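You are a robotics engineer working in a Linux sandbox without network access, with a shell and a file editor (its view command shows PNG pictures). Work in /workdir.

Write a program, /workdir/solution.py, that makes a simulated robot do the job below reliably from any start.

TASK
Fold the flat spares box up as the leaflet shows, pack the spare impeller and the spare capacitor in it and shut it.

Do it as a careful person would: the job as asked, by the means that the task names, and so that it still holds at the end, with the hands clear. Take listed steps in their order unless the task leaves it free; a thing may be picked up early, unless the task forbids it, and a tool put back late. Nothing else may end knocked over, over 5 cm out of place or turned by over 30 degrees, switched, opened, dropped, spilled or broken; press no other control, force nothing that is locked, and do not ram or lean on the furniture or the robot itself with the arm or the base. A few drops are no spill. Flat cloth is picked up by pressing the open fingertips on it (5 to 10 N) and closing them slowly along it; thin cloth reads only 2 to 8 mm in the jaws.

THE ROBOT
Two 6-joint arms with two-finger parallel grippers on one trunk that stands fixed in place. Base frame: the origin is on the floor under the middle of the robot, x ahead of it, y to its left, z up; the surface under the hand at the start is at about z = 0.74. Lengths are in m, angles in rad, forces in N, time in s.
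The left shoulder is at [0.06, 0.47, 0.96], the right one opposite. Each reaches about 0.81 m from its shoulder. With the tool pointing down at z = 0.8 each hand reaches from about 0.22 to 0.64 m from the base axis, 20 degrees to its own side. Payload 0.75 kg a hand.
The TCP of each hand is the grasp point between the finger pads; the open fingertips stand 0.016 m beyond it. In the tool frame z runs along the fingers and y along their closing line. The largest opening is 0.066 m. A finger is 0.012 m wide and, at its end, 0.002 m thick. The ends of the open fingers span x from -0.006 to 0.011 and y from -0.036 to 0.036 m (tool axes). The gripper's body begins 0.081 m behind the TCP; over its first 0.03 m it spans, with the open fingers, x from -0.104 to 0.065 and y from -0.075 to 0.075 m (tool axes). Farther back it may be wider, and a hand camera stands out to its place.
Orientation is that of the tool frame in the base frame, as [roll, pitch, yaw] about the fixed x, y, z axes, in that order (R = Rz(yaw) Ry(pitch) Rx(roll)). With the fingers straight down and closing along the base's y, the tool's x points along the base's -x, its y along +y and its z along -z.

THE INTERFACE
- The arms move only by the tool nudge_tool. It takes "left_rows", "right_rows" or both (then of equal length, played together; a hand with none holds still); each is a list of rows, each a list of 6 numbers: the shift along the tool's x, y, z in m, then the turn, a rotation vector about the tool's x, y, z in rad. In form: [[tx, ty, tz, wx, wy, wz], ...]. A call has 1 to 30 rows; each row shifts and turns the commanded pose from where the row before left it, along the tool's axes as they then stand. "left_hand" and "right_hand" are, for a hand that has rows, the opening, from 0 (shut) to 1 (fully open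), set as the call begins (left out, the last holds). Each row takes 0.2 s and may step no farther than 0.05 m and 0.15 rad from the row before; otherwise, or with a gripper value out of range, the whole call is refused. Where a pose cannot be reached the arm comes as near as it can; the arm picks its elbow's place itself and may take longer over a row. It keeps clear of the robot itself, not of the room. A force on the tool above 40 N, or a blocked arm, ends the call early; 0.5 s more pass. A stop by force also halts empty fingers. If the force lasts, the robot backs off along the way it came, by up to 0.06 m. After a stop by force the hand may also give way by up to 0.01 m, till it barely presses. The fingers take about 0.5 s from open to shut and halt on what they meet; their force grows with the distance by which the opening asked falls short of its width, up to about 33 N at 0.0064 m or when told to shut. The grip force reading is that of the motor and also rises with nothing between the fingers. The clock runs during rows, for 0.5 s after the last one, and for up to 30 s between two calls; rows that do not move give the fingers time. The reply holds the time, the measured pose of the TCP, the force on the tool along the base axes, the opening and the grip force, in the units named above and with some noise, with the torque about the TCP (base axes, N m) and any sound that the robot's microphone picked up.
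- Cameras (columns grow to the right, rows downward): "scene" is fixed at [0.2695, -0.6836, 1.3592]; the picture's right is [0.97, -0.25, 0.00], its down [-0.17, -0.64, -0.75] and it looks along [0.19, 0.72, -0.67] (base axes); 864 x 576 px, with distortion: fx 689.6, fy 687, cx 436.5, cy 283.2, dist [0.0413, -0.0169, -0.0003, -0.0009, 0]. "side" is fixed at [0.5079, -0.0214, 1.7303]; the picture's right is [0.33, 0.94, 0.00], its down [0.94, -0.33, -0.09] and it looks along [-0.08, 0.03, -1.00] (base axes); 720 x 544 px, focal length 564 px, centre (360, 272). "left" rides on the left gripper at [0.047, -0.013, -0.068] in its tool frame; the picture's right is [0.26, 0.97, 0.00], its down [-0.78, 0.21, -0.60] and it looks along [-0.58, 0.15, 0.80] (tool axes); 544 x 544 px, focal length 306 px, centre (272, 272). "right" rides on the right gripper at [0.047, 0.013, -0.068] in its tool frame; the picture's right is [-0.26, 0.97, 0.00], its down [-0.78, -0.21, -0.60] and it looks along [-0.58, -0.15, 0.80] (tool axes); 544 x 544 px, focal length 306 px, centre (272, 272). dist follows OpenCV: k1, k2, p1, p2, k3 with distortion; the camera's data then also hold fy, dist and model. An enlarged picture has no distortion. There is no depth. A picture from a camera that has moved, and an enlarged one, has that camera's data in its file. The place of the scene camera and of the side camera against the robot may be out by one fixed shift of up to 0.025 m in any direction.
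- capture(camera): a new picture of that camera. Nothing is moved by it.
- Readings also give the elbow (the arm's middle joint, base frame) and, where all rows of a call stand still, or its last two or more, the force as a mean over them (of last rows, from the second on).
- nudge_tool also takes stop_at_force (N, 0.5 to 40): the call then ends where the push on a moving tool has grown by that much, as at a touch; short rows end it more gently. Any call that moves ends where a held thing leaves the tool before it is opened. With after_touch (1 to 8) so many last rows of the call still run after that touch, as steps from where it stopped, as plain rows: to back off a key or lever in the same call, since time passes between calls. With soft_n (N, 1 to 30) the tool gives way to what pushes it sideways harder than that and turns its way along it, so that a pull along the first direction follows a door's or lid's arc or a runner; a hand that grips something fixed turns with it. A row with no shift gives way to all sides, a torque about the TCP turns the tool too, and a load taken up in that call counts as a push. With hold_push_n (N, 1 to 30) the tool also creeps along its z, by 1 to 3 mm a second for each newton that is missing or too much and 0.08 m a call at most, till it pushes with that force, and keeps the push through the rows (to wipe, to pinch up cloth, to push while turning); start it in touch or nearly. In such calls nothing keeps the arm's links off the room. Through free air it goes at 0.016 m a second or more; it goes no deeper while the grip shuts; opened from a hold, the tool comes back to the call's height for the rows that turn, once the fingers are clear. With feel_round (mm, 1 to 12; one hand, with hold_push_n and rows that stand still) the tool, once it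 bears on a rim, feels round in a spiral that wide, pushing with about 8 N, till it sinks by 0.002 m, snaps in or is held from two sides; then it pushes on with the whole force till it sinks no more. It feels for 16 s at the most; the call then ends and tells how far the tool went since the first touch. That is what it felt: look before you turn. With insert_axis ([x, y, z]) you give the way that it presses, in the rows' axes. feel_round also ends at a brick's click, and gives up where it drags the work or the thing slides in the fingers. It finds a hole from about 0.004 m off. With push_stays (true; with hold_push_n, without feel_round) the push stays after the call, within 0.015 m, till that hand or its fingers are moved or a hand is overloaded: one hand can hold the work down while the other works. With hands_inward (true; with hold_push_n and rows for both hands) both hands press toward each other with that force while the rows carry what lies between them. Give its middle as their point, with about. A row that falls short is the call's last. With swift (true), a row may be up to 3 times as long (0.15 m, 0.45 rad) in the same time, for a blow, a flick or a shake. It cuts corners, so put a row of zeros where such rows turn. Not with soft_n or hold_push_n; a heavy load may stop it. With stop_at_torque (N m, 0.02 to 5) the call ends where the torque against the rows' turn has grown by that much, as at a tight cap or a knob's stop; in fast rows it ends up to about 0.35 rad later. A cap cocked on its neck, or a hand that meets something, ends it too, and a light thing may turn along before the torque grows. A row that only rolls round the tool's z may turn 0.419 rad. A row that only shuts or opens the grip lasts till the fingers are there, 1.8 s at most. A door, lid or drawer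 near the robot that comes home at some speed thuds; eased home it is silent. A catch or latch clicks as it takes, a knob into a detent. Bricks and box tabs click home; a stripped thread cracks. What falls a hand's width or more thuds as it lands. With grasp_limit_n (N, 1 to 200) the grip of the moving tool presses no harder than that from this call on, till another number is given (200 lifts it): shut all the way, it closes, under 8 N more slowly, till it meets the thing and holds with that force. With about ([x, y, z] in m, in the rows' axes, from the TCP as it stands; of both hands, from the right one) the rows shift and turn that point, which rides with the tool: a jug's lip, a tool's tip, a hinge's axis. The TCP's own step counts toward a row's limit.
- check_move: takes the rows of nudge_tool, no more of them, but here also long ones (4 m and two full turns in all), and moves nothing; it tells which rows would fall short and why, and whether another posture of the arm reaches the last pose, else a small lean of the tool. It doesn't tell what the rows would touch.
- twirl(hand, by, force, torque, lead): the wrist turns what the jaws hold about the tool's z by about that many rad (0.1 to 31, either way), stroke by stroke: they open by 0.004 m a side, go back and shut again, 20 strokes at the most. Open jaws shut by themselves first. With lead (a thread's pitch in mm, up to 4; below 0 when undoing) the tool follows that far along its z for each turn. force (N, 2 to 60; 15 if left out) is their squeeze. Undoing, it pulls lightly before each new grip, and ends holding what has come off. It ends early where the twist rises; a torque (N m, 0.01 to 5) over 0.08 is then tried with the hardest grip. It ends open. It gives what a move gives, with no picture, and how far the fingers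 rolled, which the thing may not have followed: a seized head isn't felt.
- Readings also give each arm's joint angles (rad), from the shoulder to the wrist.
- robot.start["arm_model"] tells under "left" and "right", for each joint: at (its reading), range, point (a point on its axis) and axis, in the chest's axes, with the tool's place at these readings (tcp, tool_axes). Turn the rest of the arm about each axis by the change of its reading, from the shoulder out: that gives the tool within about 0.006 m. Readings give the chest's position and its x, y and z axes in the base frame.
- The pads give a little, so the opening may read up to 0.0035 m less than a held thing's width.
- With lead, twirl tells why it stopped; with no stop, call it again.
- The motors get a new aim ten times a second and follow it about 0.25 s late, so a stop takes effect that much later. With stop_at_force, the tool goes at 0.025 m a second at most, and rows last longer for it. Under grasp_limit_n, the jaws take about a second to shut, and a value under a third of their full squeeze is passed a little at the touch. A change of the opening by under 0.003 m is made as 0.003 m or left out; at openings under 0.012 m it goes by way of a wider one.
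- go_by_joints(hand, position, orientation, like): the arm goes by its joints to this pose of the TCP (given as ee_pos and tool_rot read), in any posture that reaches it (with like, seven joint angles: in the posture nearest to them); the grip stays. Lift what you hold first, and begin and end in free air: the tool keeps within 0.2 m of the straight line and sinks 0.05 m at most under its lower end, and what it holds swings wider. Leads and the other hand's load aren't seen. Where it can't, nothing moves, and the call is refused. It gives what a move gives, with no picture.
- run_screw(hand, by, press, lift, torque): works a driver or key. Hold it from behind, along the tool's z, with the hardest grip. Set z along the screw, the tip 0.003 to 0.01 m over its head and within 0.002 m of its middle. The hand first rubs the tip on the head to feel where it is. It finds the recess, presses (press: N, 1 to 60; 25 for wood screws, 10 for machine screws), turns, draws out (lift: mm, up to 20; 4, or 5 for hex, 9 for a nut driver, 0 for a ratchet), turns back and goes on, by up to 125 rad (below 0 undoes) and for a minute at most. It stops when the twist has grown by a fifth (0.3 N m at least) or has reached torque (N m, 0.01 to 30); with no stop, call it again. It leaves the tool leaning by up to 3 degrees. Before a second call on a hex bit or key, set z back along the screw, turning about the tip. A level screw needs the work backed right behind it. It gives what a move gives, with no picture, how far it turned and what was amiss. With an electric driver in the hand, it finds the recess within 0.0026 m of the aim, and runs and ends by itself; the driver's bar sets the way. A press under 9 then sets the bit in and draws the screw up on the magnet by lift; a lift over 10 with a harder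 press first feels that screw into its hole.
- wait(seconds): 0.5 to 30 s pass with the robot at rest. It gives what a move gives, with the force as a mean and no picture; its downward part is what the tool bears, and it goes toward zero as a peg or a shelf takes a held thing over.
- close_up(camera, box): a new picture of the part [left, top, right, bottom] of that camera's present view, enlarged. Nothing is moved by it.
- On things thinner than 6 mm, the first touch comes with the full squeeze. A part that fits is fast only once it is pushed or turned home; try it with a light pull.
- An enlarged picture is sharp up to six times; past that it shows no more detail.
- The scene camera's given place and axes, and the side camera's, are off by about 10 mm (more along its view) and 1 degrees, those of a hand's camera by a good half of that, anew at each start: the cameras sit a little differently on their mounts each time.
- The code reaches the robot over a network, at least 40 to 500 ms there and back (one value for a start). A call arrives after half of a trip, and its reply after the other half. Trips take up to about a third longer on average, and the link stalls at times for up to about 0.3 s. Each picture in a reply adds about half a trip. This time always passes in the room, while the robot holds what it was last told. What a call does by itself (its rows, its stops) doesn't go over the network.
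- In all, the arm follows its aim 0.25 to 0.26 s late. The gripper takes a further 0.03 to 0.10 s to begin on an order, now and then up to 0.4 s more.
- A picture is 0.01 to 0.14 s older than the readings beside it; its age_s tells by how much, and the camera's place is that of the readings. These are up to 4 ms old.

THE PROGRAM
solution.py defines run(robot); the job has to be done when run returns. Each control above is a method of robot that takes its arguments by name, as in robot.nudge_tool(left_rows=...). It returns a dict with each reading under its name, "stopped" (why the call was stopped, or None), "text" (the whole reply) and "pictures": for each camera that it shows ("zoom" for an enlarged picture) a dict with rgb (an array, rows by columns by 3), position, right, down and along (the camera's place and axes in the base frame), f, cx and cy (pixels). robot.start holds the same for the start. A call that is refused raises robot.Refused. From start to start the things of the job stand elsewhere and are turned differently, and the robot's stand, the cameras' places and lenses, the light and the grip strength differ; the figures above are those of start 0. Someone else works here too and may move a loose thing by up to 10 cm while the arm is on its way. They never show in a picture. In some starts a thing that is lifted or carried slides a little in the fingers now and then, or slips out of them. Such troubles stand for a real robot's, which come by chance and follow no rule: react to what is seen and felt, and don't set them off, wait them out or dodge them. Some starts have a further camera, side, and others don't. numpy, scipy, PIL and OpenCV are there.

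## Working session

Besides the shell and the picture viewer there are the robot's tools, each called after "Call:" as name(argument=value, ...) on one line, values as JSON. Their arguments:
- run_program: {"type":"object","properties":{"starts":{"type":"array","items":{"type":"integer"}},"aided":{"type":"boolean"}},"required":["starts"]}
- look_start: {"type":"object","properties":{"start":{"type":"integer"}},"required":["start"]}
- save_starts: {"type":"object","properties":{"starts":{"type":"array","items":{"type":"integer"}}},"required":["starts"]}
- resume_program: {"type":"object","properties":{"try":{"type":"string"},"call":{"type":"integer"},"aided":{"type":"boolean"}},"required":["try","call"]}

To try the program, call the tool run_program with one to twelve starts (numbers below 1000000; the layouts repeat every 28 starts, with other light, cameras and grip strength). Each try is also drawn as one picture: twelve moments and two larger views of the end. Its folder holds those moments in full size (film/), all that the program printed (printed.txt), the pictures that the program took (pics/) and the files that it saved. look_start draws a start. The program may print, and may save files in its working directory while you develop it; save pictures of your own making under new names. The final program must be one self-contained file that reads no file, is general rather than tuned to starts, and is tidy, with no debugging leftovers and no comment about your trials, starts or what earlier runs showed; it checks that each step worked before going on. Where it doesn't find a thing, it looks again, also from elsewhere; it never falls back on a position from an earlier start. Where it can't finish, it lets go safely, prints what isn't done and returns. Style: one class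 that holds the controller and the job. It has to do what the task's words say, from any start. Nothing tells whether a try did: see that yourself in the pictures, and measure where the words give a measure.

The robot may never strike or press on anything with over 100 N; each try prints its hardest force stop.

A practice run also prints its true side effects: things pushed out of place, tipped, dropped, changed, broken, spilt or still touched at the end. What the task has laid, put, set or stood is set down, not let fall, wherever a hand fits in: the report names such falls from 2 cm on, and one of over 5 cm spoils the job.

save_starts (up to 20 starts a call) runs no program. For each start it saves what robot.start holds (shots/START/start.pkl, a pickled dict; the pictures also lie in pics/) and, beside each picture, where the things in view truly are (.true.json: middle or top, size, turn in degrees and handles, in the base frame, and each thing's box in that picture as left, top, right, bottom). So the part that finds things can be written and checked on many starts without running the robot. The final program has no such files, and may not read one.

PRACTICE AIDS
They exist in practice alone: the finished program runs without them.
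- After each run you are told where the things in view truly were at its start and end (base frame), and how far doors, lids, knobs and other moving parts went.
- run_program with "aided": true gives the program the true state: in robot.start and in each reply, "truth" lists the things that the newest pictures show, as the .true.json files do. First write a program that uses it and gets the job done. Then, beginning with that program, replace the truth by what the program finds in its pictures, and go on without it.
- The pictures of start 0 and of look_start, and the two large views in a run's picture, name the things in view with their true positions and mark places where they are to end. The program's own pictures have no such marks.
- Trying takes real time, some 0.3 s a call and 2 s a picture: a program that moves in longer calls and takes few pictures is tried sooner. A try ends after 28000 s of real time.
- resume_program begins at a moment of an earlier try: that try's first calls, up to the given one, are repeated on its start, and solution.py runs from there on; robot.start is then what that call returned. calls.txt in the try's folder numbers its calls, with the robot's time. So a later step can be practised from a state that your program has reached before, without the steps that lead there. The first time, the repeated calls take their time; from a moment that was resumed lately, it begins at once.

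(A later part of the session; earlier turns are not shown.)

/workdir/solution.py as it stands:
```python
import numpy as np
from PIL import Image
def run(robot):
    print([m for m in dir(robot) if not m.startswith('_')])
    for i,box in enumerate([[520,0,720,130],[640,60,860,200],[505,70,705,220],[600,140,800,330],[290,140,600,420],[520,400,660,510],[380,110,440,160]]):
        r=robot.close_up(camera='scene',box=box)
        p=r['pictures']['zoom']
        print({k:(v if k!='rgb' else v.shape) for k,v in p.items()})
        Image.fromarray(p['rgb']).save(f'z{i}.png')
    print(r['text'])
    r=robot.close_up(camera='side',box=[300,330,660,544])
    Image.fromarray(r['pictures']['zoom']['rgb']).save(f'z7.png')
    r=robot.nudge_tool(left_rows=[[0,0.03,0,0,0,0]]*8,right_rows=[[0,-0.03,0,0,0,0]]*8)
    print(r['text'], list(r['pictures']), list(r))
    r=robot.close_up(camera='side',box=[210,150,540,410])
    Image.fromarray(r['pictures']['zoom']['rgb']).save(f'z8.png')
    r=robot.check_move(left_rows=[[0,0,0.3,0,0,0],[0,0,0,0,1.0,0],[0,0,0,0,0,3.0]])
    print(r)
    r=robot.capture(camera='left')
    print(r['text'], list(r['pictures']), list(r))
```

```bash
cd /workdir; ls -R runs/002_start0 | head -60; cut -c1-700 runs/002_start0/printed.txt; cat runs/002_start0/calls.txt | cut -c1-200
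```

```text
runs/002_start0:
calls.txt
film
film.png
pics
printed.txt
solution.py
z0.png
z1.png
z2.png
z3.png
z4.png
z5.png
z6.png
z7.png
z8.png

runs/002_start0/film:
00_0s.png
01_0s.png
02_0s.png
03_7s.png
04_7s.png
05_7s.png
06_7s.png
07_7s.png
08_7s.png
09_8s.png
10_8s.png
11_8s.png

runs/002_start0/pics:
000_left.json
000_left.png
000_right.json
000_right.png
000_scene.json
000_scene.png
000_side.json
000_side.png
001_zoom.json
001_zoom.png
002_zoom.json
002_zoom.png
003_zoom.json
003_zoom.png
004_zoom.json
004_zoom.png
005_zoom.json
005_zoom.png
006_zoom.json
006_zoom.png
007_zoom.json
007_zoom.png
008_zoom.json
008_zoom.png
011_zoom.json
011_zoom.png
013_left.json
013_left.png
['Refused', 'start']
{'position': array([ 0.2695, -0.6836,  1.3592]), 'right': array([ 0.9672, -0.254 ,  0.    ]), 'down': array([-0.1693, -0.6447, -0.7455]), 'along': array([ 0.1894,  0.721 , -0.6665]), 'f': 3002.4, 'cx': -361.6, 'cy': 1234.5, 'age_s': 0.044, 'rgb': (576, 864, 3)}
{'position': array([ 0.2695, -0.6836,  1.3592]), 'right': array([ 0.9672, -0.254 ,  0.    ]), 'down': array([-0.1693, -0.6447, -0.7455]), 'along': array([ 0.1894,  0.721 , -0.6665]), 'f': 2754.0, 'cx': -807.6, 'cy': 896.6, 'age_s': 0.037, 'rgb': (576, 864, 3)}
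{'position': array([ 0.2695, -0.6836,  1.3592]), 'right': array([ 0.9672, -0.254 ,  0.    ]), 'down': array([-0.1693, -0.6447, -0.7455]), 'along': array([ 0.1894,  0.721 , -0.6665]), 'f': 2648.5, 'cx': -212.0, 'cy': 818.2, 'age_s': 0.04, 'rgb': (576, 864, 3)}
{'position': array([ 0.2695, -0.6836,  1.3592]), 'right': array([ 0.9672, -0.254 ,  0.    ]), 'down': array([-0.1693, -0.6447, -0.7455]), 'along': array([ 0.1894,  0.721 , -0.6665]), 'f': 2089.4, 'cx': -360.9, 'cy': 433.7, 'age_s': 0.044, 'rgb': (576, 864, 3)}
{'position': array([ 0.2695, -0.6836,  1.3592]), 'right': array([ 0.9672, -0.254 ,  0.    ]), 'down': array([-0.1693, -0.6447, -0.7455]), 'along': array([ 0.1894,  0.721 , -0.6665]), 'f': 1415.7, 'cx': 414.4, 'cy': 294.4, 'age_s': 0.057, 'rgb': (576, 864, 3)}
{'position': array([ 0.2695, -0.6836,  1.3592]), 'right': array([ 0.9672, -0.254 ,  0.    ]), 'down': array([-0.1693, -0.6447, -0.7455]), 'along': array([ 0.1894,  0.721 , -0.6665]), 'f': 3613.3, 'cx': -369.1, 'cy': -611.6, 'age_s': 0.033, 'rgb': (576, 864, 3)}
{'position': array([ 0.2695, -0.6836,  1.3592]), 'right': array([ 0.9672, -0.254 ,  0.    ]), 'down': array([-0.1693, -0.6447, -0.7455]), 'along': array([ 0.1894,  0.721 , -0.6665]), 'f': 7954.0, 'cx': 736.9, 'cy': 1999.4, 'age_s': 0.029, 'rgb': (576, 864, 3)}
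11.53 times; it has an f, cx and cy of its own
clock: 6.9
left_ee_pos: [0.3405, 0.3378, 1.0096]
left_tool_rot: [3.138, -0.026, 3.14]
left_force: [9.0, -3.8, 2.0]
left_torque: [0.13, 0.15, 0.02]
left_finger_gap: 0.0661
left_finger_force: 0.1
left_joint angles: [0.436, -0.129, 0.0, 1.888, 0.007, 1.408, 0.433]
left_elbow: [0.078, 0.461, 1.2649]
right_ee_pos: [0.3225, -0.3893, 1.0363]
right_tool_rot: [-3.136, -0.019, -3.14]
right_force: [8.0, 2.7, 3.4]
right_torque: [-0.09, 0.17, -0.04]
right_finger_gap: 0.0661
right_finger_force: 0.1
right_joint angles: [0.298, -0.26, 0.0, 1.929, 0.0, 1.494, 0.295]
right_elbow: [0.0409, -0.476, 1.2649]
left joints allow a turn about the tool's z of: [3.491, -2.618]
right joints allow a turn about the tool's z of: [2.618, -3.316]
chest position: [-0.0, 0.0001, 0.96]
chest axes: [[1.0, 0.0, 0.0], [0.0, 1.0, 0.0], [0.0, 0.0, 1.0]] [] ['stopped', 'text', 'clock', 'left_ee_pos', 'left_tool_rot', 'left_force', 'left_torque', 'left_finger_gap', 'left_finger_force', 'left_joint angles', 'left_elbow', 'right_ee_pos', 'right_tool_rot', 'right_force', 'right_torque', 'right_finger_gap', 'right_finger_force', 'right_joint angles', 'right_elbow', "left joints allow a turn about the tool's z of", "right joints allow a turn about the tool's z of", 'chest position', 'chest axes', 'truth', 'pictures']
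{'stopped': None, 'text': 'every row is in reach', 'every row is in reach': '', 'truth': [{'name': 'flat spares box', 'centre': [0.456, -0.031, 0.741], 'size': [0.193, 0.153, 0.003], 'yaw': 10.0, 'tilt': 0, 'foot_top_z': [0.74, 0.743]}, {'name': 'spare impeller', 'centre': [0.522, -0.322, 0.752], 'size': [0.098, 0.1, 0.025], 'yaw': 36.0, 'tilt': 0, 'foot_top_z': [0.74, 0.765]}, {'name': 'flat spares box inside', 'top': [0.456, -0.029, 0.743], 'size': [0.166, 0.116], 'yaw': 10.0}, {'name': 'spare capacitor', 'centre': [0.493, 0.332, 0.752], 'size': [0.038, 0.024, 0.024], 'yaw': 87.0, 'tilt': 0, 'foot_top_z': [0.74, 0.764]}, {'name': 'flat spares box lid flap', 'centre': [0.409, 0.251, 0.741],
taken ['left'] ['stopped', 'text', 'taken', 'truth', 'pictures']
1 0.2 s close_up
2 0.7 s close_up
3 1.3 s close_up
4 1.9 s close_up
5 2.4 s close_up
6 3.0 s close_up
7 3.7 s close_up
8 4.3 s close_up
9 6.9 s nudge_tool
10 7.1 s close_up
11 7.7 s check_move
12 7.9 s capture
```

```bash
cd /workdir; python3 - <<'E'
from PIL import Image
im=Image.new('RGB',(864*2,576*2))
for k,i in enumerate([0,1,2,3]):
    im.paste(Image.open(f'runs/002_start0/z{i}.png'),((k%2)*864,(k//2)*576))
im.save('tmp/m.png')
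im=Image.new('RGB',(864*2,576*2))
for k,i in enumerate([4,5,6,8]):
    im.paste(Image.open(f'runs/002_start0/z{i}.png'),((k%2)*864,(k//2)*576))
im.save('tmp/m2.png')
E
```

```text
(no output)
```

View /workdir/tmp/m.png

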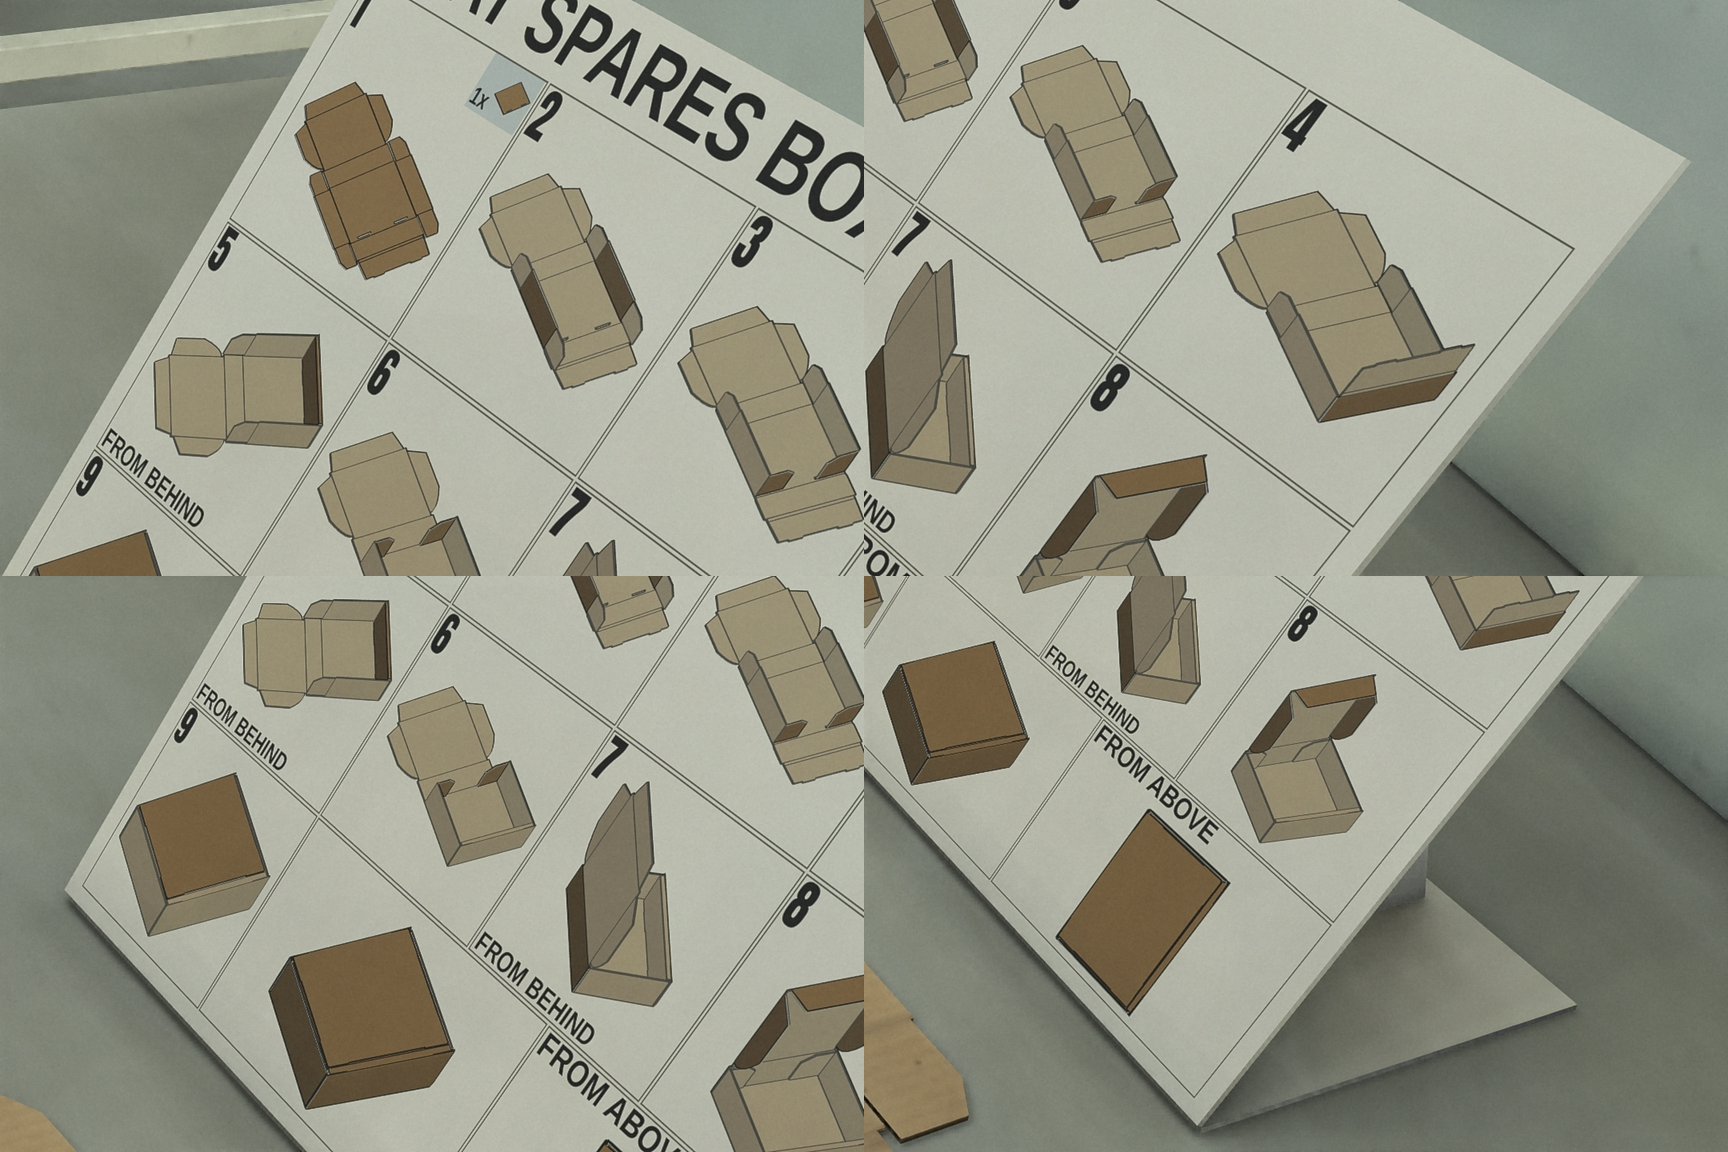

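View /workdir/tmp/m2.png

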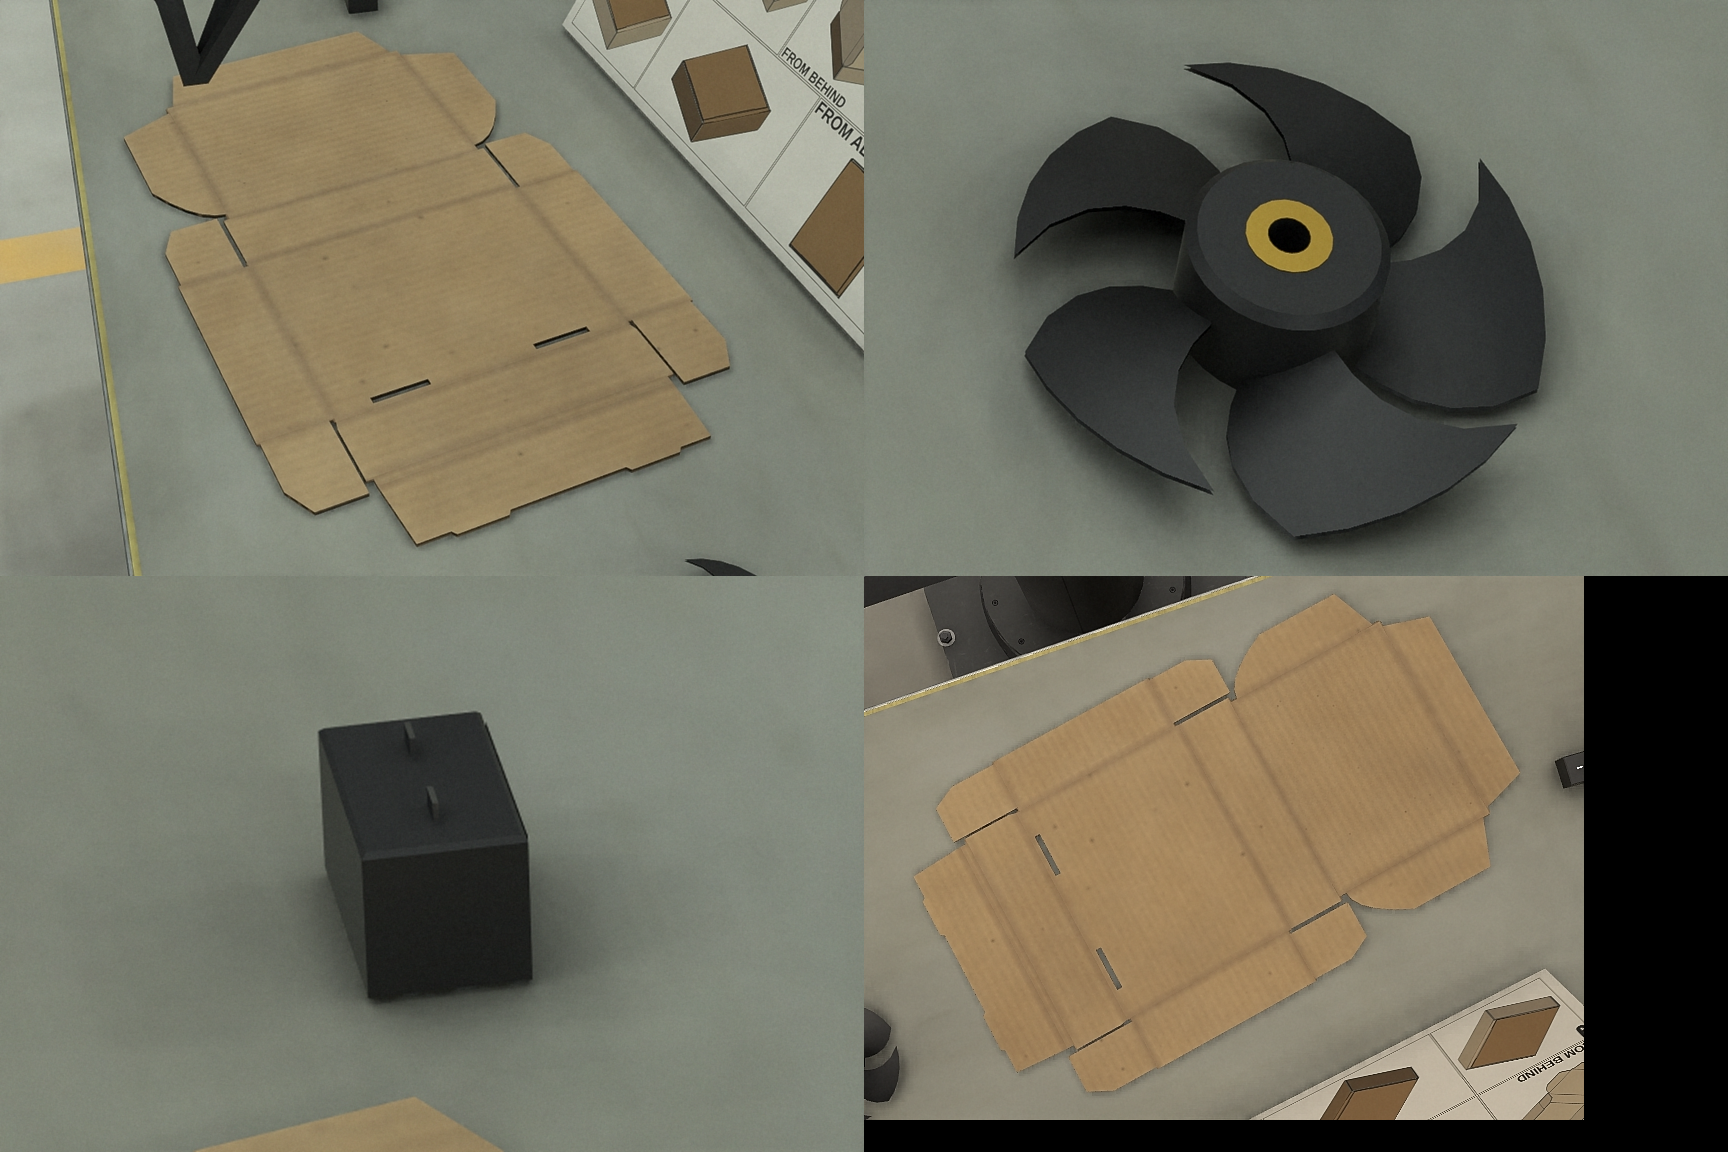

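```bash
cd /workdir; python3 - <<'E'
import pickle,json,numpy as np,glob,collections
acc=collections.defaultdict(list)
for i in range(20):
    th={}
    for f in glob.glob(f'shots/{i}/pics/*.true.json'):
        for t in json.load(open(f))['things']: th[t['name']]=t
    b=th['flat spares box']
    c=np.array(b['centre']); 
    if 'flat spares box lid flap' in th:
        d=np.array(th['flat spares box lid flap']['pivot'])-np.array(th['flat spares box inner wall']['pivot'])
        a=np.arctan2(d[1],d[0])-np.pi/2
    else: continue
    R=np.array([[np.cos(a),np.sin(a),0],[-np.sin(a),np.cos(a),0],[0,0,1]])
    for n,t in th.items():
        for k in ('centre','pivot','top'):
            if k in t and n.startswith('flat'): acc[n,k].append(R@(np.array(t[k])-c))
        if 'handles' in t: acc[n,'h'].append(R@(np.array(t['handles'][0])-c))
    if 'box leaflet' in th: print(th['box leaflet'])
for k in sorted(acc): print(k,np.round(np.mean(acc[k],0)*1000,1),np.round(np.std(acc[k],0)*1000,1))
for i in range(20):
    s=pickle.load(open(f'shots/{i}/start.pkl','rb'))
    print(i,s['left_ee_pos'],s['right_ee_pos'],s['chest position'],{k:(np.round(p['position'],2).tolist(),p['f'],p['rgb'].shape[:2]) for k,p in s['pictures'].items() if k in('scene','side')},s['pictures']['left']['f'])
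E
```

```text
{'name': 'box leaflet', 'centre': [0.745, -0.125, 0.873], 'size': [0.42, 0.193, 0.265], 'yaw': -101.0, 'tilt': 0, 'foot_top_z': [0.74, 1.005], 'box': [0, 307, 229, 544]}Traceback (most recent call last):
  File "<stdin>", line 10, in <module>
KeyError: 'flat spares box inner wall'
```

```bash
cd /workdir; python3 - <<'E'
import pickle,json,numpy as np,glob,collections
acc=collections.defaultdict(list)
for i in range(20):
    th={}
    for f in glob.glob(f'shots/{i}/pics/*.true.json'):
        for t in json.load(open(f))['things']: th[t['name']]=t
    b=th['flat spares box']
    c=np.array(b['centre']); 
    if 'flat spares box lid flap' in th and 'flat spares box inner wall' in th:
        d=np.array(th['flat spares box lid flap']['pivot'])-np.array(th['flat spares box inner wall']['pivot'])
        a=np.arctan2(d[1],d[0])-np.pi/2
    else: a=np.radians(b['yaw'])
    R=np.array([[np.cos(a),np.sin(a),0],[-np.sin(a),np.cos(a),0],[0,0,1]])
    for n,t in th.items():
        for k in ('centre','pivot','top'):
            if k in t and n.startswith('flat'): acc[n,k].append(R@(np.array(t[k])-c))
        if 'handles' in t: acc[n,'h'].append(R@(np.array(t['handles'][0])-c))
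for k in sorted(acc): print(k[0][16:],k[1],np.round(np.mean(acc[k],0)*1000,1),len(acc[k]))
for i in range(20):
    s=pickle.load(open(f'shots/{i}/start.pkl','rb'))
    print(i,np.round(s['left_ee_pos'],2),np.round(s['right_ee_pos'],2),s['chest position'][2],{k:(np.round(p['position'],2).tolist(),round(p['f'])) for k,p in s['pictures'].items() if k in('scene','side')},s['pictures']['left']['f'])
E
```

```text
 centre [0. 0. 0.] 20
back wall centre [-1.000e-01  1.002e+02  0.000e+00] 20
back wall pivot [-0.1 76.5  0. ] 20
front wall centre [   0.  -100.5    0. ] 20
front wall pivot [  0.2 -76.7   0. ] 20
inner wall centre [   0.  -153.7    0. ] 19
inner wall h [   0.  -168.9    0. ] 19
inner wall pivot [   0.  -130.4    0. ] 19
inside top [0.1 1.7 2. ] 20
left back ear centre [-120.    99.4    0. ] 18
left back ear h [-110.4  119.5    0. ] 18
left back ear pivot [-120.7   73.     0. ] 18
left front ear centre [-120.1 -102.3    0. ] 16
left front ear h [-110.5 -125.1    0. ] 16
left front ear pivot [-120.6  -73.2    0. ] 16
left lid wing centre [-110.2  198.     0. ] 15
left lid wing h [-123.2  208.7    0. ] 15
left lid wing pivot [-92.2 195.2   0. ] 15
left side centre [-1.201e+02 -1.000e-01  0.000e+00] 18
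left side pivot [-96.5  -0.    0. ] 18
lid centre [1.000e-01 1.952e+02 0.000e+00] 17
lid pivot [1.000e-01 1.234e+02 0.000e+00] 17
lid flap centre [-1.000e-01  2.856e+02  0.000e+00] 15
lid flap h [ -0.  297.4   0. ] 15
lid flap pivot [ -0.  266.5   0. ] 15
right back ear centre [119.9  99.7   0. ] 11
right back ear h [115.7 119.8   0. ] 11
right back ear pivot [120.8  73.2   0. ] 11
right front ear centre [ 120.  -102.4    0. ] 17
right front ear h [ 115.8 -125.1    0. ] 17
right front ear pivot [120.8 -73.3   0. ] 17
right lid wing centre [110.  198.1   0. ] 14
right lid wing h [123.1 208.8   0. ] 14
right lid wing pivot [ 92.  195.4   0. ] 14
right side centre [120.2  -0.2   0. ] 11
right side pivot [96.5 -0.2  0. ] 11
wall top centre [  -0.  -127.2    0. ] 20
wall top pivot [  -0.  -123.7    0. ] 20
0 [0.34 0.1  1.01] [ 0.32 -0.15  1.04] 0.96 {'scene': ([0.27, -0.68, 1.36], 690), 'side': ([0.51, -0.02, 1.73], 564)} 306.3
1 [0.37 0.19 1.02] [ 0.33 -0.13  1.02] 0.9599 {'scene': ([0.24, 0.68, 1.38], 777), 'side': ([0.09, -0.01, 1.71], 643)} 306.3
2 [0.28 0.08 1.07] [ 0.48 -0.35  1.  ] 0.9599 {'scene': ([1.09, -0.06, 1.54], 728), 'side': ([0.08, 0.06, 1.75], 678)} 306.3
3 [0.34 0.1  1.05] [ 0.38 -0.18  0.99] 0.9599 {'scene': ([0.25, -0.7, 1.33], 610), 'side': ([0.11, 0.11, 1.66], 599)} 306.3
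4 [0.36 0.21 1.03] [ 0.34 -0.71  1.02] 0.9598 {'scene': ([0.03, 0.41, 1.58], 634), 'side': ([0.21, -0.45, 1.84], 747)} 306.3
5 [0.32 0.16 1.05] [ 0.38 -0.17  1.  ] 0.9599 {'scene': ([-0.49, 0.88, 1.95], 777), 'side': ([0.16, 0.2, 1.72], 575)} 306.3
6 [0.28 0.08 1.05] [ 0.26 -0.12  1.08] 0.96 {'scene': ([0.25, 0.42, 1.58], 534), 'side': ([0.0, 0.08, 2.03], 747)} 306.3
7 [0.33 0.14 1.04] [ 0.38 -0.23  1.  ] 0.9603 {'scene': ([0.35, 0.71, 1.36], 664), 'side': ([0.22, 0.01, 1.75], 610)} 306.3
8 [0.34 0.1  0.99] [ 0.47 -0.35  1.01] 0.9599 {'scene': ([-0.32, 0.88, 2.02], 777), 'side': ([0.09, -0.11, 1.74], 635)} 306.3
9 [0.3  0.74 0.98] [ 0.33 -0.13  1.01] 0.9599 {'scene': ([-0.47, -0.49, 1.6], 777), 'side': ([0.18, 0.31, 1.85], 741)} 306.3
10 [0.35 0.03 1.03] [ 0.48 -0.35  1.  ] 0.9598 {'scene': ([-0.17, 0.53, 1.73], 777), 'side': ([0.03, -0.08, 2.03], 747)} 306.3
11 [0.4  0.21 1.  ] [ 0.34 -0.1   1.  ] 0.9598 {'scene': ([1.28, -0.13, 1.72], 777), 'side': ([0.31, 0.08, 1.72], 549)} 306.3
12 [0.3  0.75 1.05] [ 0.28 -0.06  1.07] 0.9601 {'scene': ([0.22, 0.78, 1.7], 777), 'side': ([0.04, 0.16, 2.21], 747)} 306.3
13 [0.34 0.08 1.  ] [ 0.38 -0.28  1.07] 0.9602 {'scene': ([0.32, -0.94, 1.75], 734), 'side': ([0.14, 0.04, 2.04], 747)} 306.3
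14 [0.39 0.15 0.97] [ 0.35 -0.23  1.02] 0.9599 {'scene': ([0.45, -0.72, 1.36], 584), 'side': ([0.58, 0.02, 1.75], 592)} 306.3
15 [0.29 0.05 1.07] [ 0.36 -0.33  1.04] 0.96 {'scene': ([0.32, -0.87, 1.37], 570), 'side': ([-0.02, -0.1, 2.04], 747)} 306.3
16 [0.33 0.71 1.01] [ 0.33 -0.14  1.03] 0.9599 {'scene': ([0.16, 0.82, 1.62], 777), 'side': ([0.28, 0.21, 1.89], 743)} 306.3
17 [0.33 0.26 1.05] [ 0.35 -0.04  1.01] 0.9601 {'scene': ([0.18, -0.68, 1.35], 607), 'side': ([0.05, 0.02, 1.68], 701)} 306.3
18 [0.33 0.13 1.01] [ 0.38 -0.18  0.98] 0.96 {'scene': ([0.32, -1.38, 1.86], 777), 'side': ([0.6, 0.06, 1.8], 644)} 306.3
19 [0.4  0.13 0.98] [ 0.33 -0.14  1.02] 0.9598 {'scene': ([0.07, -0.73, 1.38], 777), 'side': ([0.27, -0.23, 1.76], 635)} 306.3
```

```bash
cd /workdir; python3 - <<'E'
import json,numpy as np,cv2
from PIL import Image,ImageDraw
c=json.load(open('runs/002_start0/pics/011_zoom.json')); print(c)
img=np.array(Image.open('runs/002_start0/pics/011_zoom.png').convert('RGB'))
# rectify on the card's top plane in box frame, 3 px per mm
a=np.radians(9.7);S=3.0
def warp(off,a,z=0.743):
    X,Y=np.meshgrid(np.arange(-190,320,1/S),np.arange(-160,160,1/S))
    bx,by=Y/1000,X/1000
    P=np.stack([off[0]+np.cos(a)*bx-np.sin(a)*by,off[1]+np.sin(a)*bx+np.cos(a)*by,np.full_like(bx,z)],-1)-np.array(c['position'])
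    d=P@np.array(c['along'])
    u=c['cx']+c['f']*(P@np.array(c['right']))/d-0.5; v=c['cy']+c['f']*(P@np.array(c['down']))/d-0.5
    return cv2.remap(img,u.astype('f4'),v.astype('f4'),cv2.INTER_CUBIC)
Image.fromarray(warp((0.456,-0.031),a)).save('tmp/m.png')
E
```

```text
{'position': [0.5079, -0.0214, 1.7303], 'right': [0.3283, 0.9446, 0.0], 'down': [0.9409, -0.327, -0.088], 'along': [-0.0831, 0.0289, -0.9961], 'f': 1179.1, 'cx': 328.6, 'cy': 255.3, 'age_s': 0.026}
```

View /workdir/tmp/m.png

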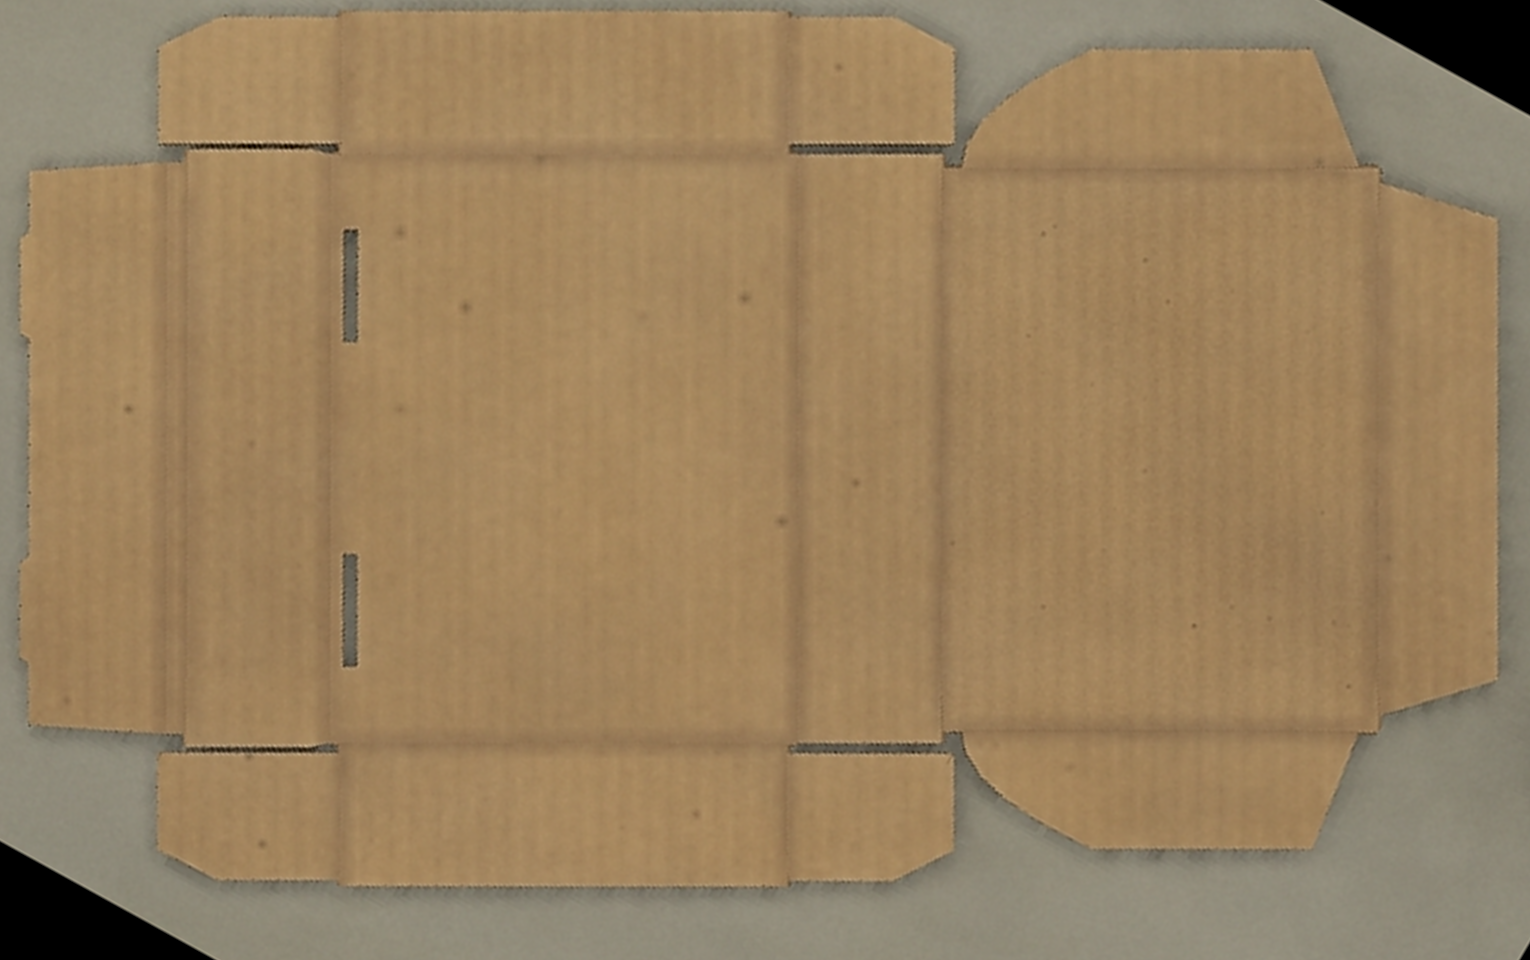

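```bash
mkdir -p /workdir/dev; cd /workdir/dev; cat > base.py <<'E'
import numpy as np, pickle
from PIL import Image
from scipy.spatial.transform import Rotation as Rot
np.set_printoptions(precision=4,suppress=True,linewidth=200)
def unit(v): v=np.asarray(v,float); return v/np.linalg.norm(v)
def rv(v): return Rot.from_rotvec(v).as_matrix()
def logR(R): return Rot.from_matrix(R).as_rotvec()
def frame(z,y):
    z=unit(z); y=np.asarray(y,float); y=unit(y-z*(y@z)); return np.column_stack([np.cross(y,z),y,z])
DOWN=frame([0,0,-1],[0,1,0])
H=('left','right')
class X:
    def __init__(s,robot):
        s.r=robot; s.last=robot.start; s.truth={}; s.n=0
        s.cmd={h:s.pose(h) for h in H}; s.note(robot.start)
    def note(s,r):
        if 'left_ee_pos' in r: s.last=r
        for t in r.get('truth',[]) or []: s.truth[t['name'].replace('flat spares box','').strip()]=t
        return r
    def pose(s,h):
        return np.array(s.last[h+'_ee_pos'],float),Rot.from_euler('xyz',s.last[h+'_tool_rot']).as_matrix()
    def rows(s,h,path,n):
        p,R=s.cmd[h]; out=[]
        for q,Q in path:
            out.append(list(map(float,np.r_[R.T@(q-p),logR(R.T@Q)]))); p,R=q,Q
        return out
    def line(s,h,p1,R1,n):
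        p,R=s.cmd[h]; w=logR(R.T@R1)
        return [(p+(p1-p)*k/n,R@rv(w*k/n)) for k in range(1,n+1)]
    def play(s,paths,grip={},tag='',**kw):
        n=max(len(v) for v in paths.values())
        for a in range(0,n,30):
            args=dict(kw)
            for h,v in paths.items():
                v=v+[v[-1]]*(n-len(v)); v=v[a:a+30]
                args[h+'_rows']=s.rows(h,v,n); s.cmd[h]=v[-1]
                if h in grip: args[h+'_hand']=grip[h]
            r=s.note(s.r.nudge_tool(**args))
            if r['stopped']:
                print('STOP',r['stopped'])
                for h in paths: s.cmd[h]=s.pose(h)
                break
        s.show(paths,tag)
        return r
    def show(s,hs,tag=''):
        r=s.last
        for h in hs:
            p,R=s.pose(h); q,Q=s.cmd[h]
            print(f"{r['clock']:.1f} {tag} {h[0]} p",np.round(p*1000,1),'e',np.round((p-q)*1000,1),'er',np.round(np.degrees(logR(R@Q.T)),1),'F',r[h+'_force'],'g',r[h+'_finger_gap'],r[h+'_finger_force'],'q',np.round(r[h+'_joint angles'],2)[[0,1,3,4,5,6]])
        ex=[l for l in r['text'].split('\n') if not l.startswith(('left','right','chest','clock'))]
        if ex: print('   TEXT',ex)
    def go(s,grip={},step=0.03,turn=0.12,tag='',hold=0,kw={},**goals):
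        n=1
        for h,(p1,R1) in goals.items():
            p,R=s.cmd[h]
            n=max(n,int(np.ceil(np.linalg.norm(p1-p)/step)),int(np.ceil(np.linalg.norm(logR(R.T@R1))/turn)))
        paths={h:s.line(h,np.array(p1,float),R1,n) for h,(p1,R1) in goals.items()}
        for h in paths: paths[h]+=[paths[h][-1]]*hold
        return s.play(paths,grip,tag,**kw)
    def snap(s,cam,name=None):
        r=s.note(s.r.capture(camera=cam)); p=r['pictures'][cam]
        if name: Image.fromarray(p['rgb']).save(name+'.png')
        return p
    def zoom(s,cam,P,half,name=None):
        c=s.r.start['pictures'].get(cam) or s.snap(cam)
        d=np.array(P)-c['position']; z=d@c['along']
        u=c['cx']+c['f']*(d@c['right'])/z; v=c['cy']+c['f']*(d@c['down'])/z; k=c['f']*half/z
        Hh,W=c['rgb'].shape[:2]
        box=[int(max(0,u-k*W/Hh)),int(max(0,v-k)),int(min(W,u+k*W/Hh)),int(min(Hh,v+k))]
        r=s.note(s.r.close_up(camera=cam,box=box)); p=r['pictures']['zoom']
        if name:
            Image.fromarray(p['rgb']).save(name+'.png'); pickle.dump({k:v for k,v in p.items() if k!='rgb'},open(name+'.pkl','wb'))
        return p
    def angles(s):
        return {k:v['now'] for k,v in s.truth.items() if 'now' in v and abs(v['now'])>0.4}
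E
cat > e1.py <<'E'
def run(robot):
    x=X(robot)
    for i in range(3): x.go(left=x.cmd['left'],right=x.cmd['right'],tag='zero')
    x.go(left=(np.array([0.34,0.3,1.0]),DOWN),right=(np.array([0.40,-0.25,0.90]),DOWN),tag='go')
    for i in range(3): x.go(right=x.cmd['right'],tag='zero')
    x.note(robot.wait(seconds=3)); x.show(H,'wait')
    c=robot.start['pictures']['scene']
    P=np.array([0.40,-0.25,0.90])
    d=unit(P-c['position'])
    # tool y toward camera, then tool x toward camera
    side=unit(np.cross([0,0,1],d))
    R=frame(np.cross(side,d)*(1 if np.cross(side,d)[2]<0 else -1),d)
    x.go(right=(P,R),tag='a')
    x.zoom('scene',P-R[:,2]*0.09,0.14,'a'); x.zoom('scene',P-R[:,2]*0.01,0.045,'a2')
    x.snap('right','h_open')
    R2=R@rv([0,0,np.pi/2])
    x.go(right=(P,R2),tag='b')
    x.zoom('scene',P-R[:,2]*0.09,0.14,'b'); x.zoom('scene',P-R[:,2]*0.01,0.045,'b2')
    x.go(right=(P,R2),grip={'right':0},hold=3,tag='c')
    x.zoom('scene',P-R[:,2]*0.09,0.14,'c'); x.zoom('scene',P-R[:,2]*0.01,0.045,'c2')
    x.snap('right','h_shut')
E
cat > mk.sh <<'E'
#!/bin/sh
cd /workdir/dev; cat "$@" > ../solution.py
E
chmod +x mk.sh; ./mk.sh base.py e1.py
cat > mont.py <<'E'
import sys
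from PIL import Image
# usage: mont.py cols width files...
cols=int(sys.argv[1]); W=int(sys.argv[2]); ims=[Image.open(f).convert('RGB') for f in sys.argv[3:]]
ims=[i.resize((W,int(i.height*W/i.width)),Image.LANCZOS) for i in ims]
rows=[ims[i:i+cols] for i in range(0,len(ims),cols)]
o=Image.new('RGB',(W*cols,sum(max(i.height for i in r) for r in rows)));y=0
for r in rows:
    for k,i in enumerate(r): o.paste(i,(k*W,y))
    y+=max(i.height for i in r)
o.save('/workdir/tmp/m.png')
E
```

```text
(no output)
```

Call:
run_program(starts=[0], aided=true)

```text
start 0: the program ran to its end; ended at 23 s after 19 calls; force stops 0; side effects: none; picture: runs/003_start0/film.png
truly, at the start (base frame, m): flat spares box middle [0.456, -0.031, 0.741], turned 10.0 degrees; spare impeller middle [0.522, -0.322, 0.752], turned 36.0 degrees; flat spares box inside top [0.456, -0.029, 0.743], turned 10.0 degrees; spare capacitor middle [0.493, 0.332, 0.752], turned 87.0 degrees; flat spares box left lid wing middle [0.315, 0.146, 0.741], turned to 0.0 degrees (shut 90.0, open 0.0); flat spares box left back ear middle [0.321, 0.047, 0.741], turned to 0.0 degrees (shut 90.0, open 0.0); flat spares box lid middle [0.424, 0.161, 0.741], turned to 0.0 degrees (shut 90.0, open 0.0); flat spares box back wall middle [0.439, 0.068, 0.741], turned to -0.0 degrees (shut 90.0, open 0.0); flat spares box left front ear middle [0.355, -0.152, 0.741], turned to -0.0 degrees (shut 90.0, open 0.0); flat spares box left side middle [0.338, -0.051, 0.741], turned to 0.0 degrees (shut 90.0, open 0.0); flat spares box lid flap middle [0.409, 0.251, 0.741], turned to 0.0 degrees (shut 90.0, open 0.0); flat spares box front wall middle [0.473, -0.13, 0.741], turned to -0.0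 degrees (shut 90.0, open 0.0); flat spares box wall top middle [0.477, -0.157, 0.741], turned to -0.0 degrees (shut 90.0, open 0.0); flat spares box inner wall middle [0.482, -0.183, 0.741], turned to 0.0 degrees (shut 90.0, open 0.0); flat spares box right lid wing middle [0.531, 0.183, 0.741], turned to 0.0 degrees (shut 90.0, open 0.0); flat spares box right back ear middle [0.558, 0.087, 0.741], turned to 0.0 degrees (shut 90.0, open 0.0)
truly, at the end (base frame, m): flat spares box middle [0.456, -0.031, 0.741], turned 10.0 degrees; spare impeller middle [0.522, -0.322, 0.752], turned 36.0 degrees; flat spares box inside top [0.456, -0.029, 0.743], turned 10.0 degrees; spare capacitor middle [0.493, 0.332, 0.752], turned 87.0 degrees; flat spares box inner wall middle [0.482, -0.183, 0.741], turned to 0.0 degrees (shut 90.0, open 0.0); flat spares box left front ear middle [0.355, -0.152, 0.741], turned to -0.0 degrees (shut 90.0, open 0.0); flat spares box wall top middle [0.477, -0.157, 0.741], turned to -0.0 degrees (shut 90.0, open 0.0); flat spares box front wall middle [0.473, -0.13, 0.741], turned to -0.0 degrees (shut 90.0, open 0.0); flat spares box left side middle [0.338, -0.051, 0.741], turned to 0.0 degrees (shut 90.0, open 0.0); flat spares box lid flap middle [0.409, 0.251, 0.741], turned to 0.0 degrees (shut 90.0, open 0.0); flat spares box right front ear middle [0.591, -0.112, 0.741], turned to -0.0 degrees (shut 90.0, open 0.0); flat spares box left lid wing middle [0.315, 0.146, 0.741], turned to 0.0 degrees (shut 90.0, open 0.0); flat spares box lid middle [0.424, 0.161, 0.741], turned to 0.0 degrees (shut 90.0, open 0.0); flat spares box right side middle [0.575, -0.011, 0.741], turned to 0.0 degrees (shut 90.0, open 0.0); flat spares box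 right lid wing middle [0.531, 0.183, 0.741], turned to 0.0 degrees (shut 90.0, open 0.0); flat spares box left back ear middle [0.321, 0.047, 0.741], turned to 0.0 degrees (shut 90.0, open 0.0)
truly, parts that move: flat spares box left lid wing turns from 90 (shut) to 0 (open) degrees: 0 at the start, 0 to 0 on the way, 0 at the end; flat spares box left back ear turns from 90 (shut) to 0 (open) degrees: 0 at the start, 0 to 0 on the way, 0 at the end; flat spares box lid turns from 90 (shut) to 0 (open) degrees: 0 at the start, 0 to 0 on the way, 0 at the end; flat spares box back wall turns from 90 (shut) to 0 (open) degrees: -0 at the start, -0 to -0 on the way, -0 at the end; flat spares box left front ear turns from 90 (shut) to 0 (open) degrees: -0 at the start, -0 to -0 on the way, -0 at the end; flat spares box left side turns from 90 (shut) to 0 (open) degrees: 0 at the start, 0 to 0 on the way, 0 at the end; flat spares box lid flap turns from 90 (shut) to 0 (open) degrees: 0 at the start, 0 to 0 on the way, 0 at the end; flat spares box front wall turns from 90 (shut) to 0 (open) degrees: -0 at the start, -0 to -0 on the way, -0 at the end
0.9 zero l p [ 339.5   99.5 1011.1] e [-0.2 -0.1  0. ] er [ 0.   0.1 -0. ] F [3.6, -3.6, 2.2] g 0.0661 0.1 q [0.92 0.38 1.21 0.   1.57 0.92]
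0.9 zero r p [ 320.5 -149.9 1036.9] e [0. 0. 0.] er [0. 0. 0.] F [-0.9, -0.2, 0.3] g 0.0661 0.1 q [ 0.89  0.19  1.4  -0.    1.56  0.89]
1.8 zero l p [ 339.5   99.6 1011. ] e [-0.2  0.  -0.1] er [ 0.   0.1 -0. ] F [2.5, -3.3, 2.3] g 0.0661 0.1 q [0.92 0.38 1.21 0.   1.57 0.92]
1.8 zero r p [ 320.5 -149.9 1036.9] e [0. 0. 0.] er [0. 0. 0.] F [-0.3, -0.8, -1.1] g 0.0661 0.1 q [ 0.89  0.19  1.4  -0.    1.56  0.89]
2.7 zero l p [ 339.5   99.6 1010.9] e [-0.2  0.  -0.2] er [ 0.   0.1 -0. ] F [1.4, -3.9, 1.4] g 0.0661 0.1 q [0.92 0.38 1.21 0.   1.57 0.92]
2.7 zero r p [ 320.5 -150.  1037. ] e [ 0.  -0.1  0.1] er [0. 0. 0.] F [-1.0, -0.6, -0.7] g 0.0661 0.0 q [ 0.89  0.19  1.4  -0.    1.56  0.89]
5.0 go l p [339.9 297.4 995.1] e [-0.1 -2.6 -4.9] er [0.2 1.  0.1] F [8.9, -5.7, 3.0] g 0.0661 0.1 q [ 0.55 -0.06  1.86  0.01  1.36  0.55]
5.0 go r p [ 400.8 -247.4  906.5] e [0.8 2.6 6.5] er [ 0.5 -0.3 -0.1] F [1.6, 0.2, 3.6] g 0.0661 0.0 q [0.58 0.26 1.76 0.01 1.12 0.57]
5.9 zero r p [ 400.7 -247.6  906.3] e [0.7 2.4 6.3] er [ 0.5 -0.2 -0.1] F [0.3, 0.5, 3.6] g 0.0661 0.1 q [0.58 0.26 1.76 0.01 1.12 0.57]
6.8 zero r p [ 400.6 -247.7  906. ] e [0.6 2.3 6. ] er [ 0.5 -0.2 -0.1] F [1.0, 0.8, 3.4] g 0.0661 0.0 q [0.58 0.26 1.76 0.01 1.12 0.57]
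7.7 zero r p [ 400.4 -247.8  905.9] e [0.4 2.2 5.9] er [ 0.5 -0.2 -0.2] F [-0.1, 0.4, 3.8] g 0.0661 0.1 q [0.58 0.26 1.76 0.01 1.12 0.57]
11.4 wait l p [339.6 298.6 995. ] e [-0.4 -1.4 -5. ] er [-0.1  1.   0.2] F [6.2, -4.1, 1.0] g 0.0661 0.0 q [ 0.55 -0.07  1.87  0.01  1.35  0.55]
11.4 wait r p [ 400.  -248.1  905.1] e [0.  1.9 5.1] er [ 0.4 -0.1 -0.1] F [-0.2, 0.1, 2.8] g 0.0661 0.1 q [0.58 0.26 1.76 0.01 1.12 0.57]
13.7 a r p [ 400.2 -249.6  902.4] e [0.2 0.4 2.4] er [1.  0.1 0. ] F [-9.3, -8.3, 0.1] g 0.0661 0.1 q [ 0.75  0.7   1.23 -0.38  1.89  1.04]
18.7 b r p [ 400.2 -249.2  902.2] e [0.2 0.8 2.2] er [0.6 0.2 0.3] F [-7.0, -6.2, -0.7] g 0.0661 0.1 q [ 0.75  0.71  1.22 -0.38  1.9   2.61]
21.7 c r p [ 400.2 -249.1  902. ] e [0.2 0.9 2. ] er [0.5 0.1 0.2] F [-5.3, -5.5, 0.1] g 0.0 25.6 q [ 0.75  0.71  1.22 -0.38  1.9   2.62]
```

```bash
cd /workdir/runs/003_start0; python3 ../../dev/mont.py 3 576 a.png b.png c.png a2.png b2.png c2.png h_open.png h_shut.png
```

```text
(no output)
```

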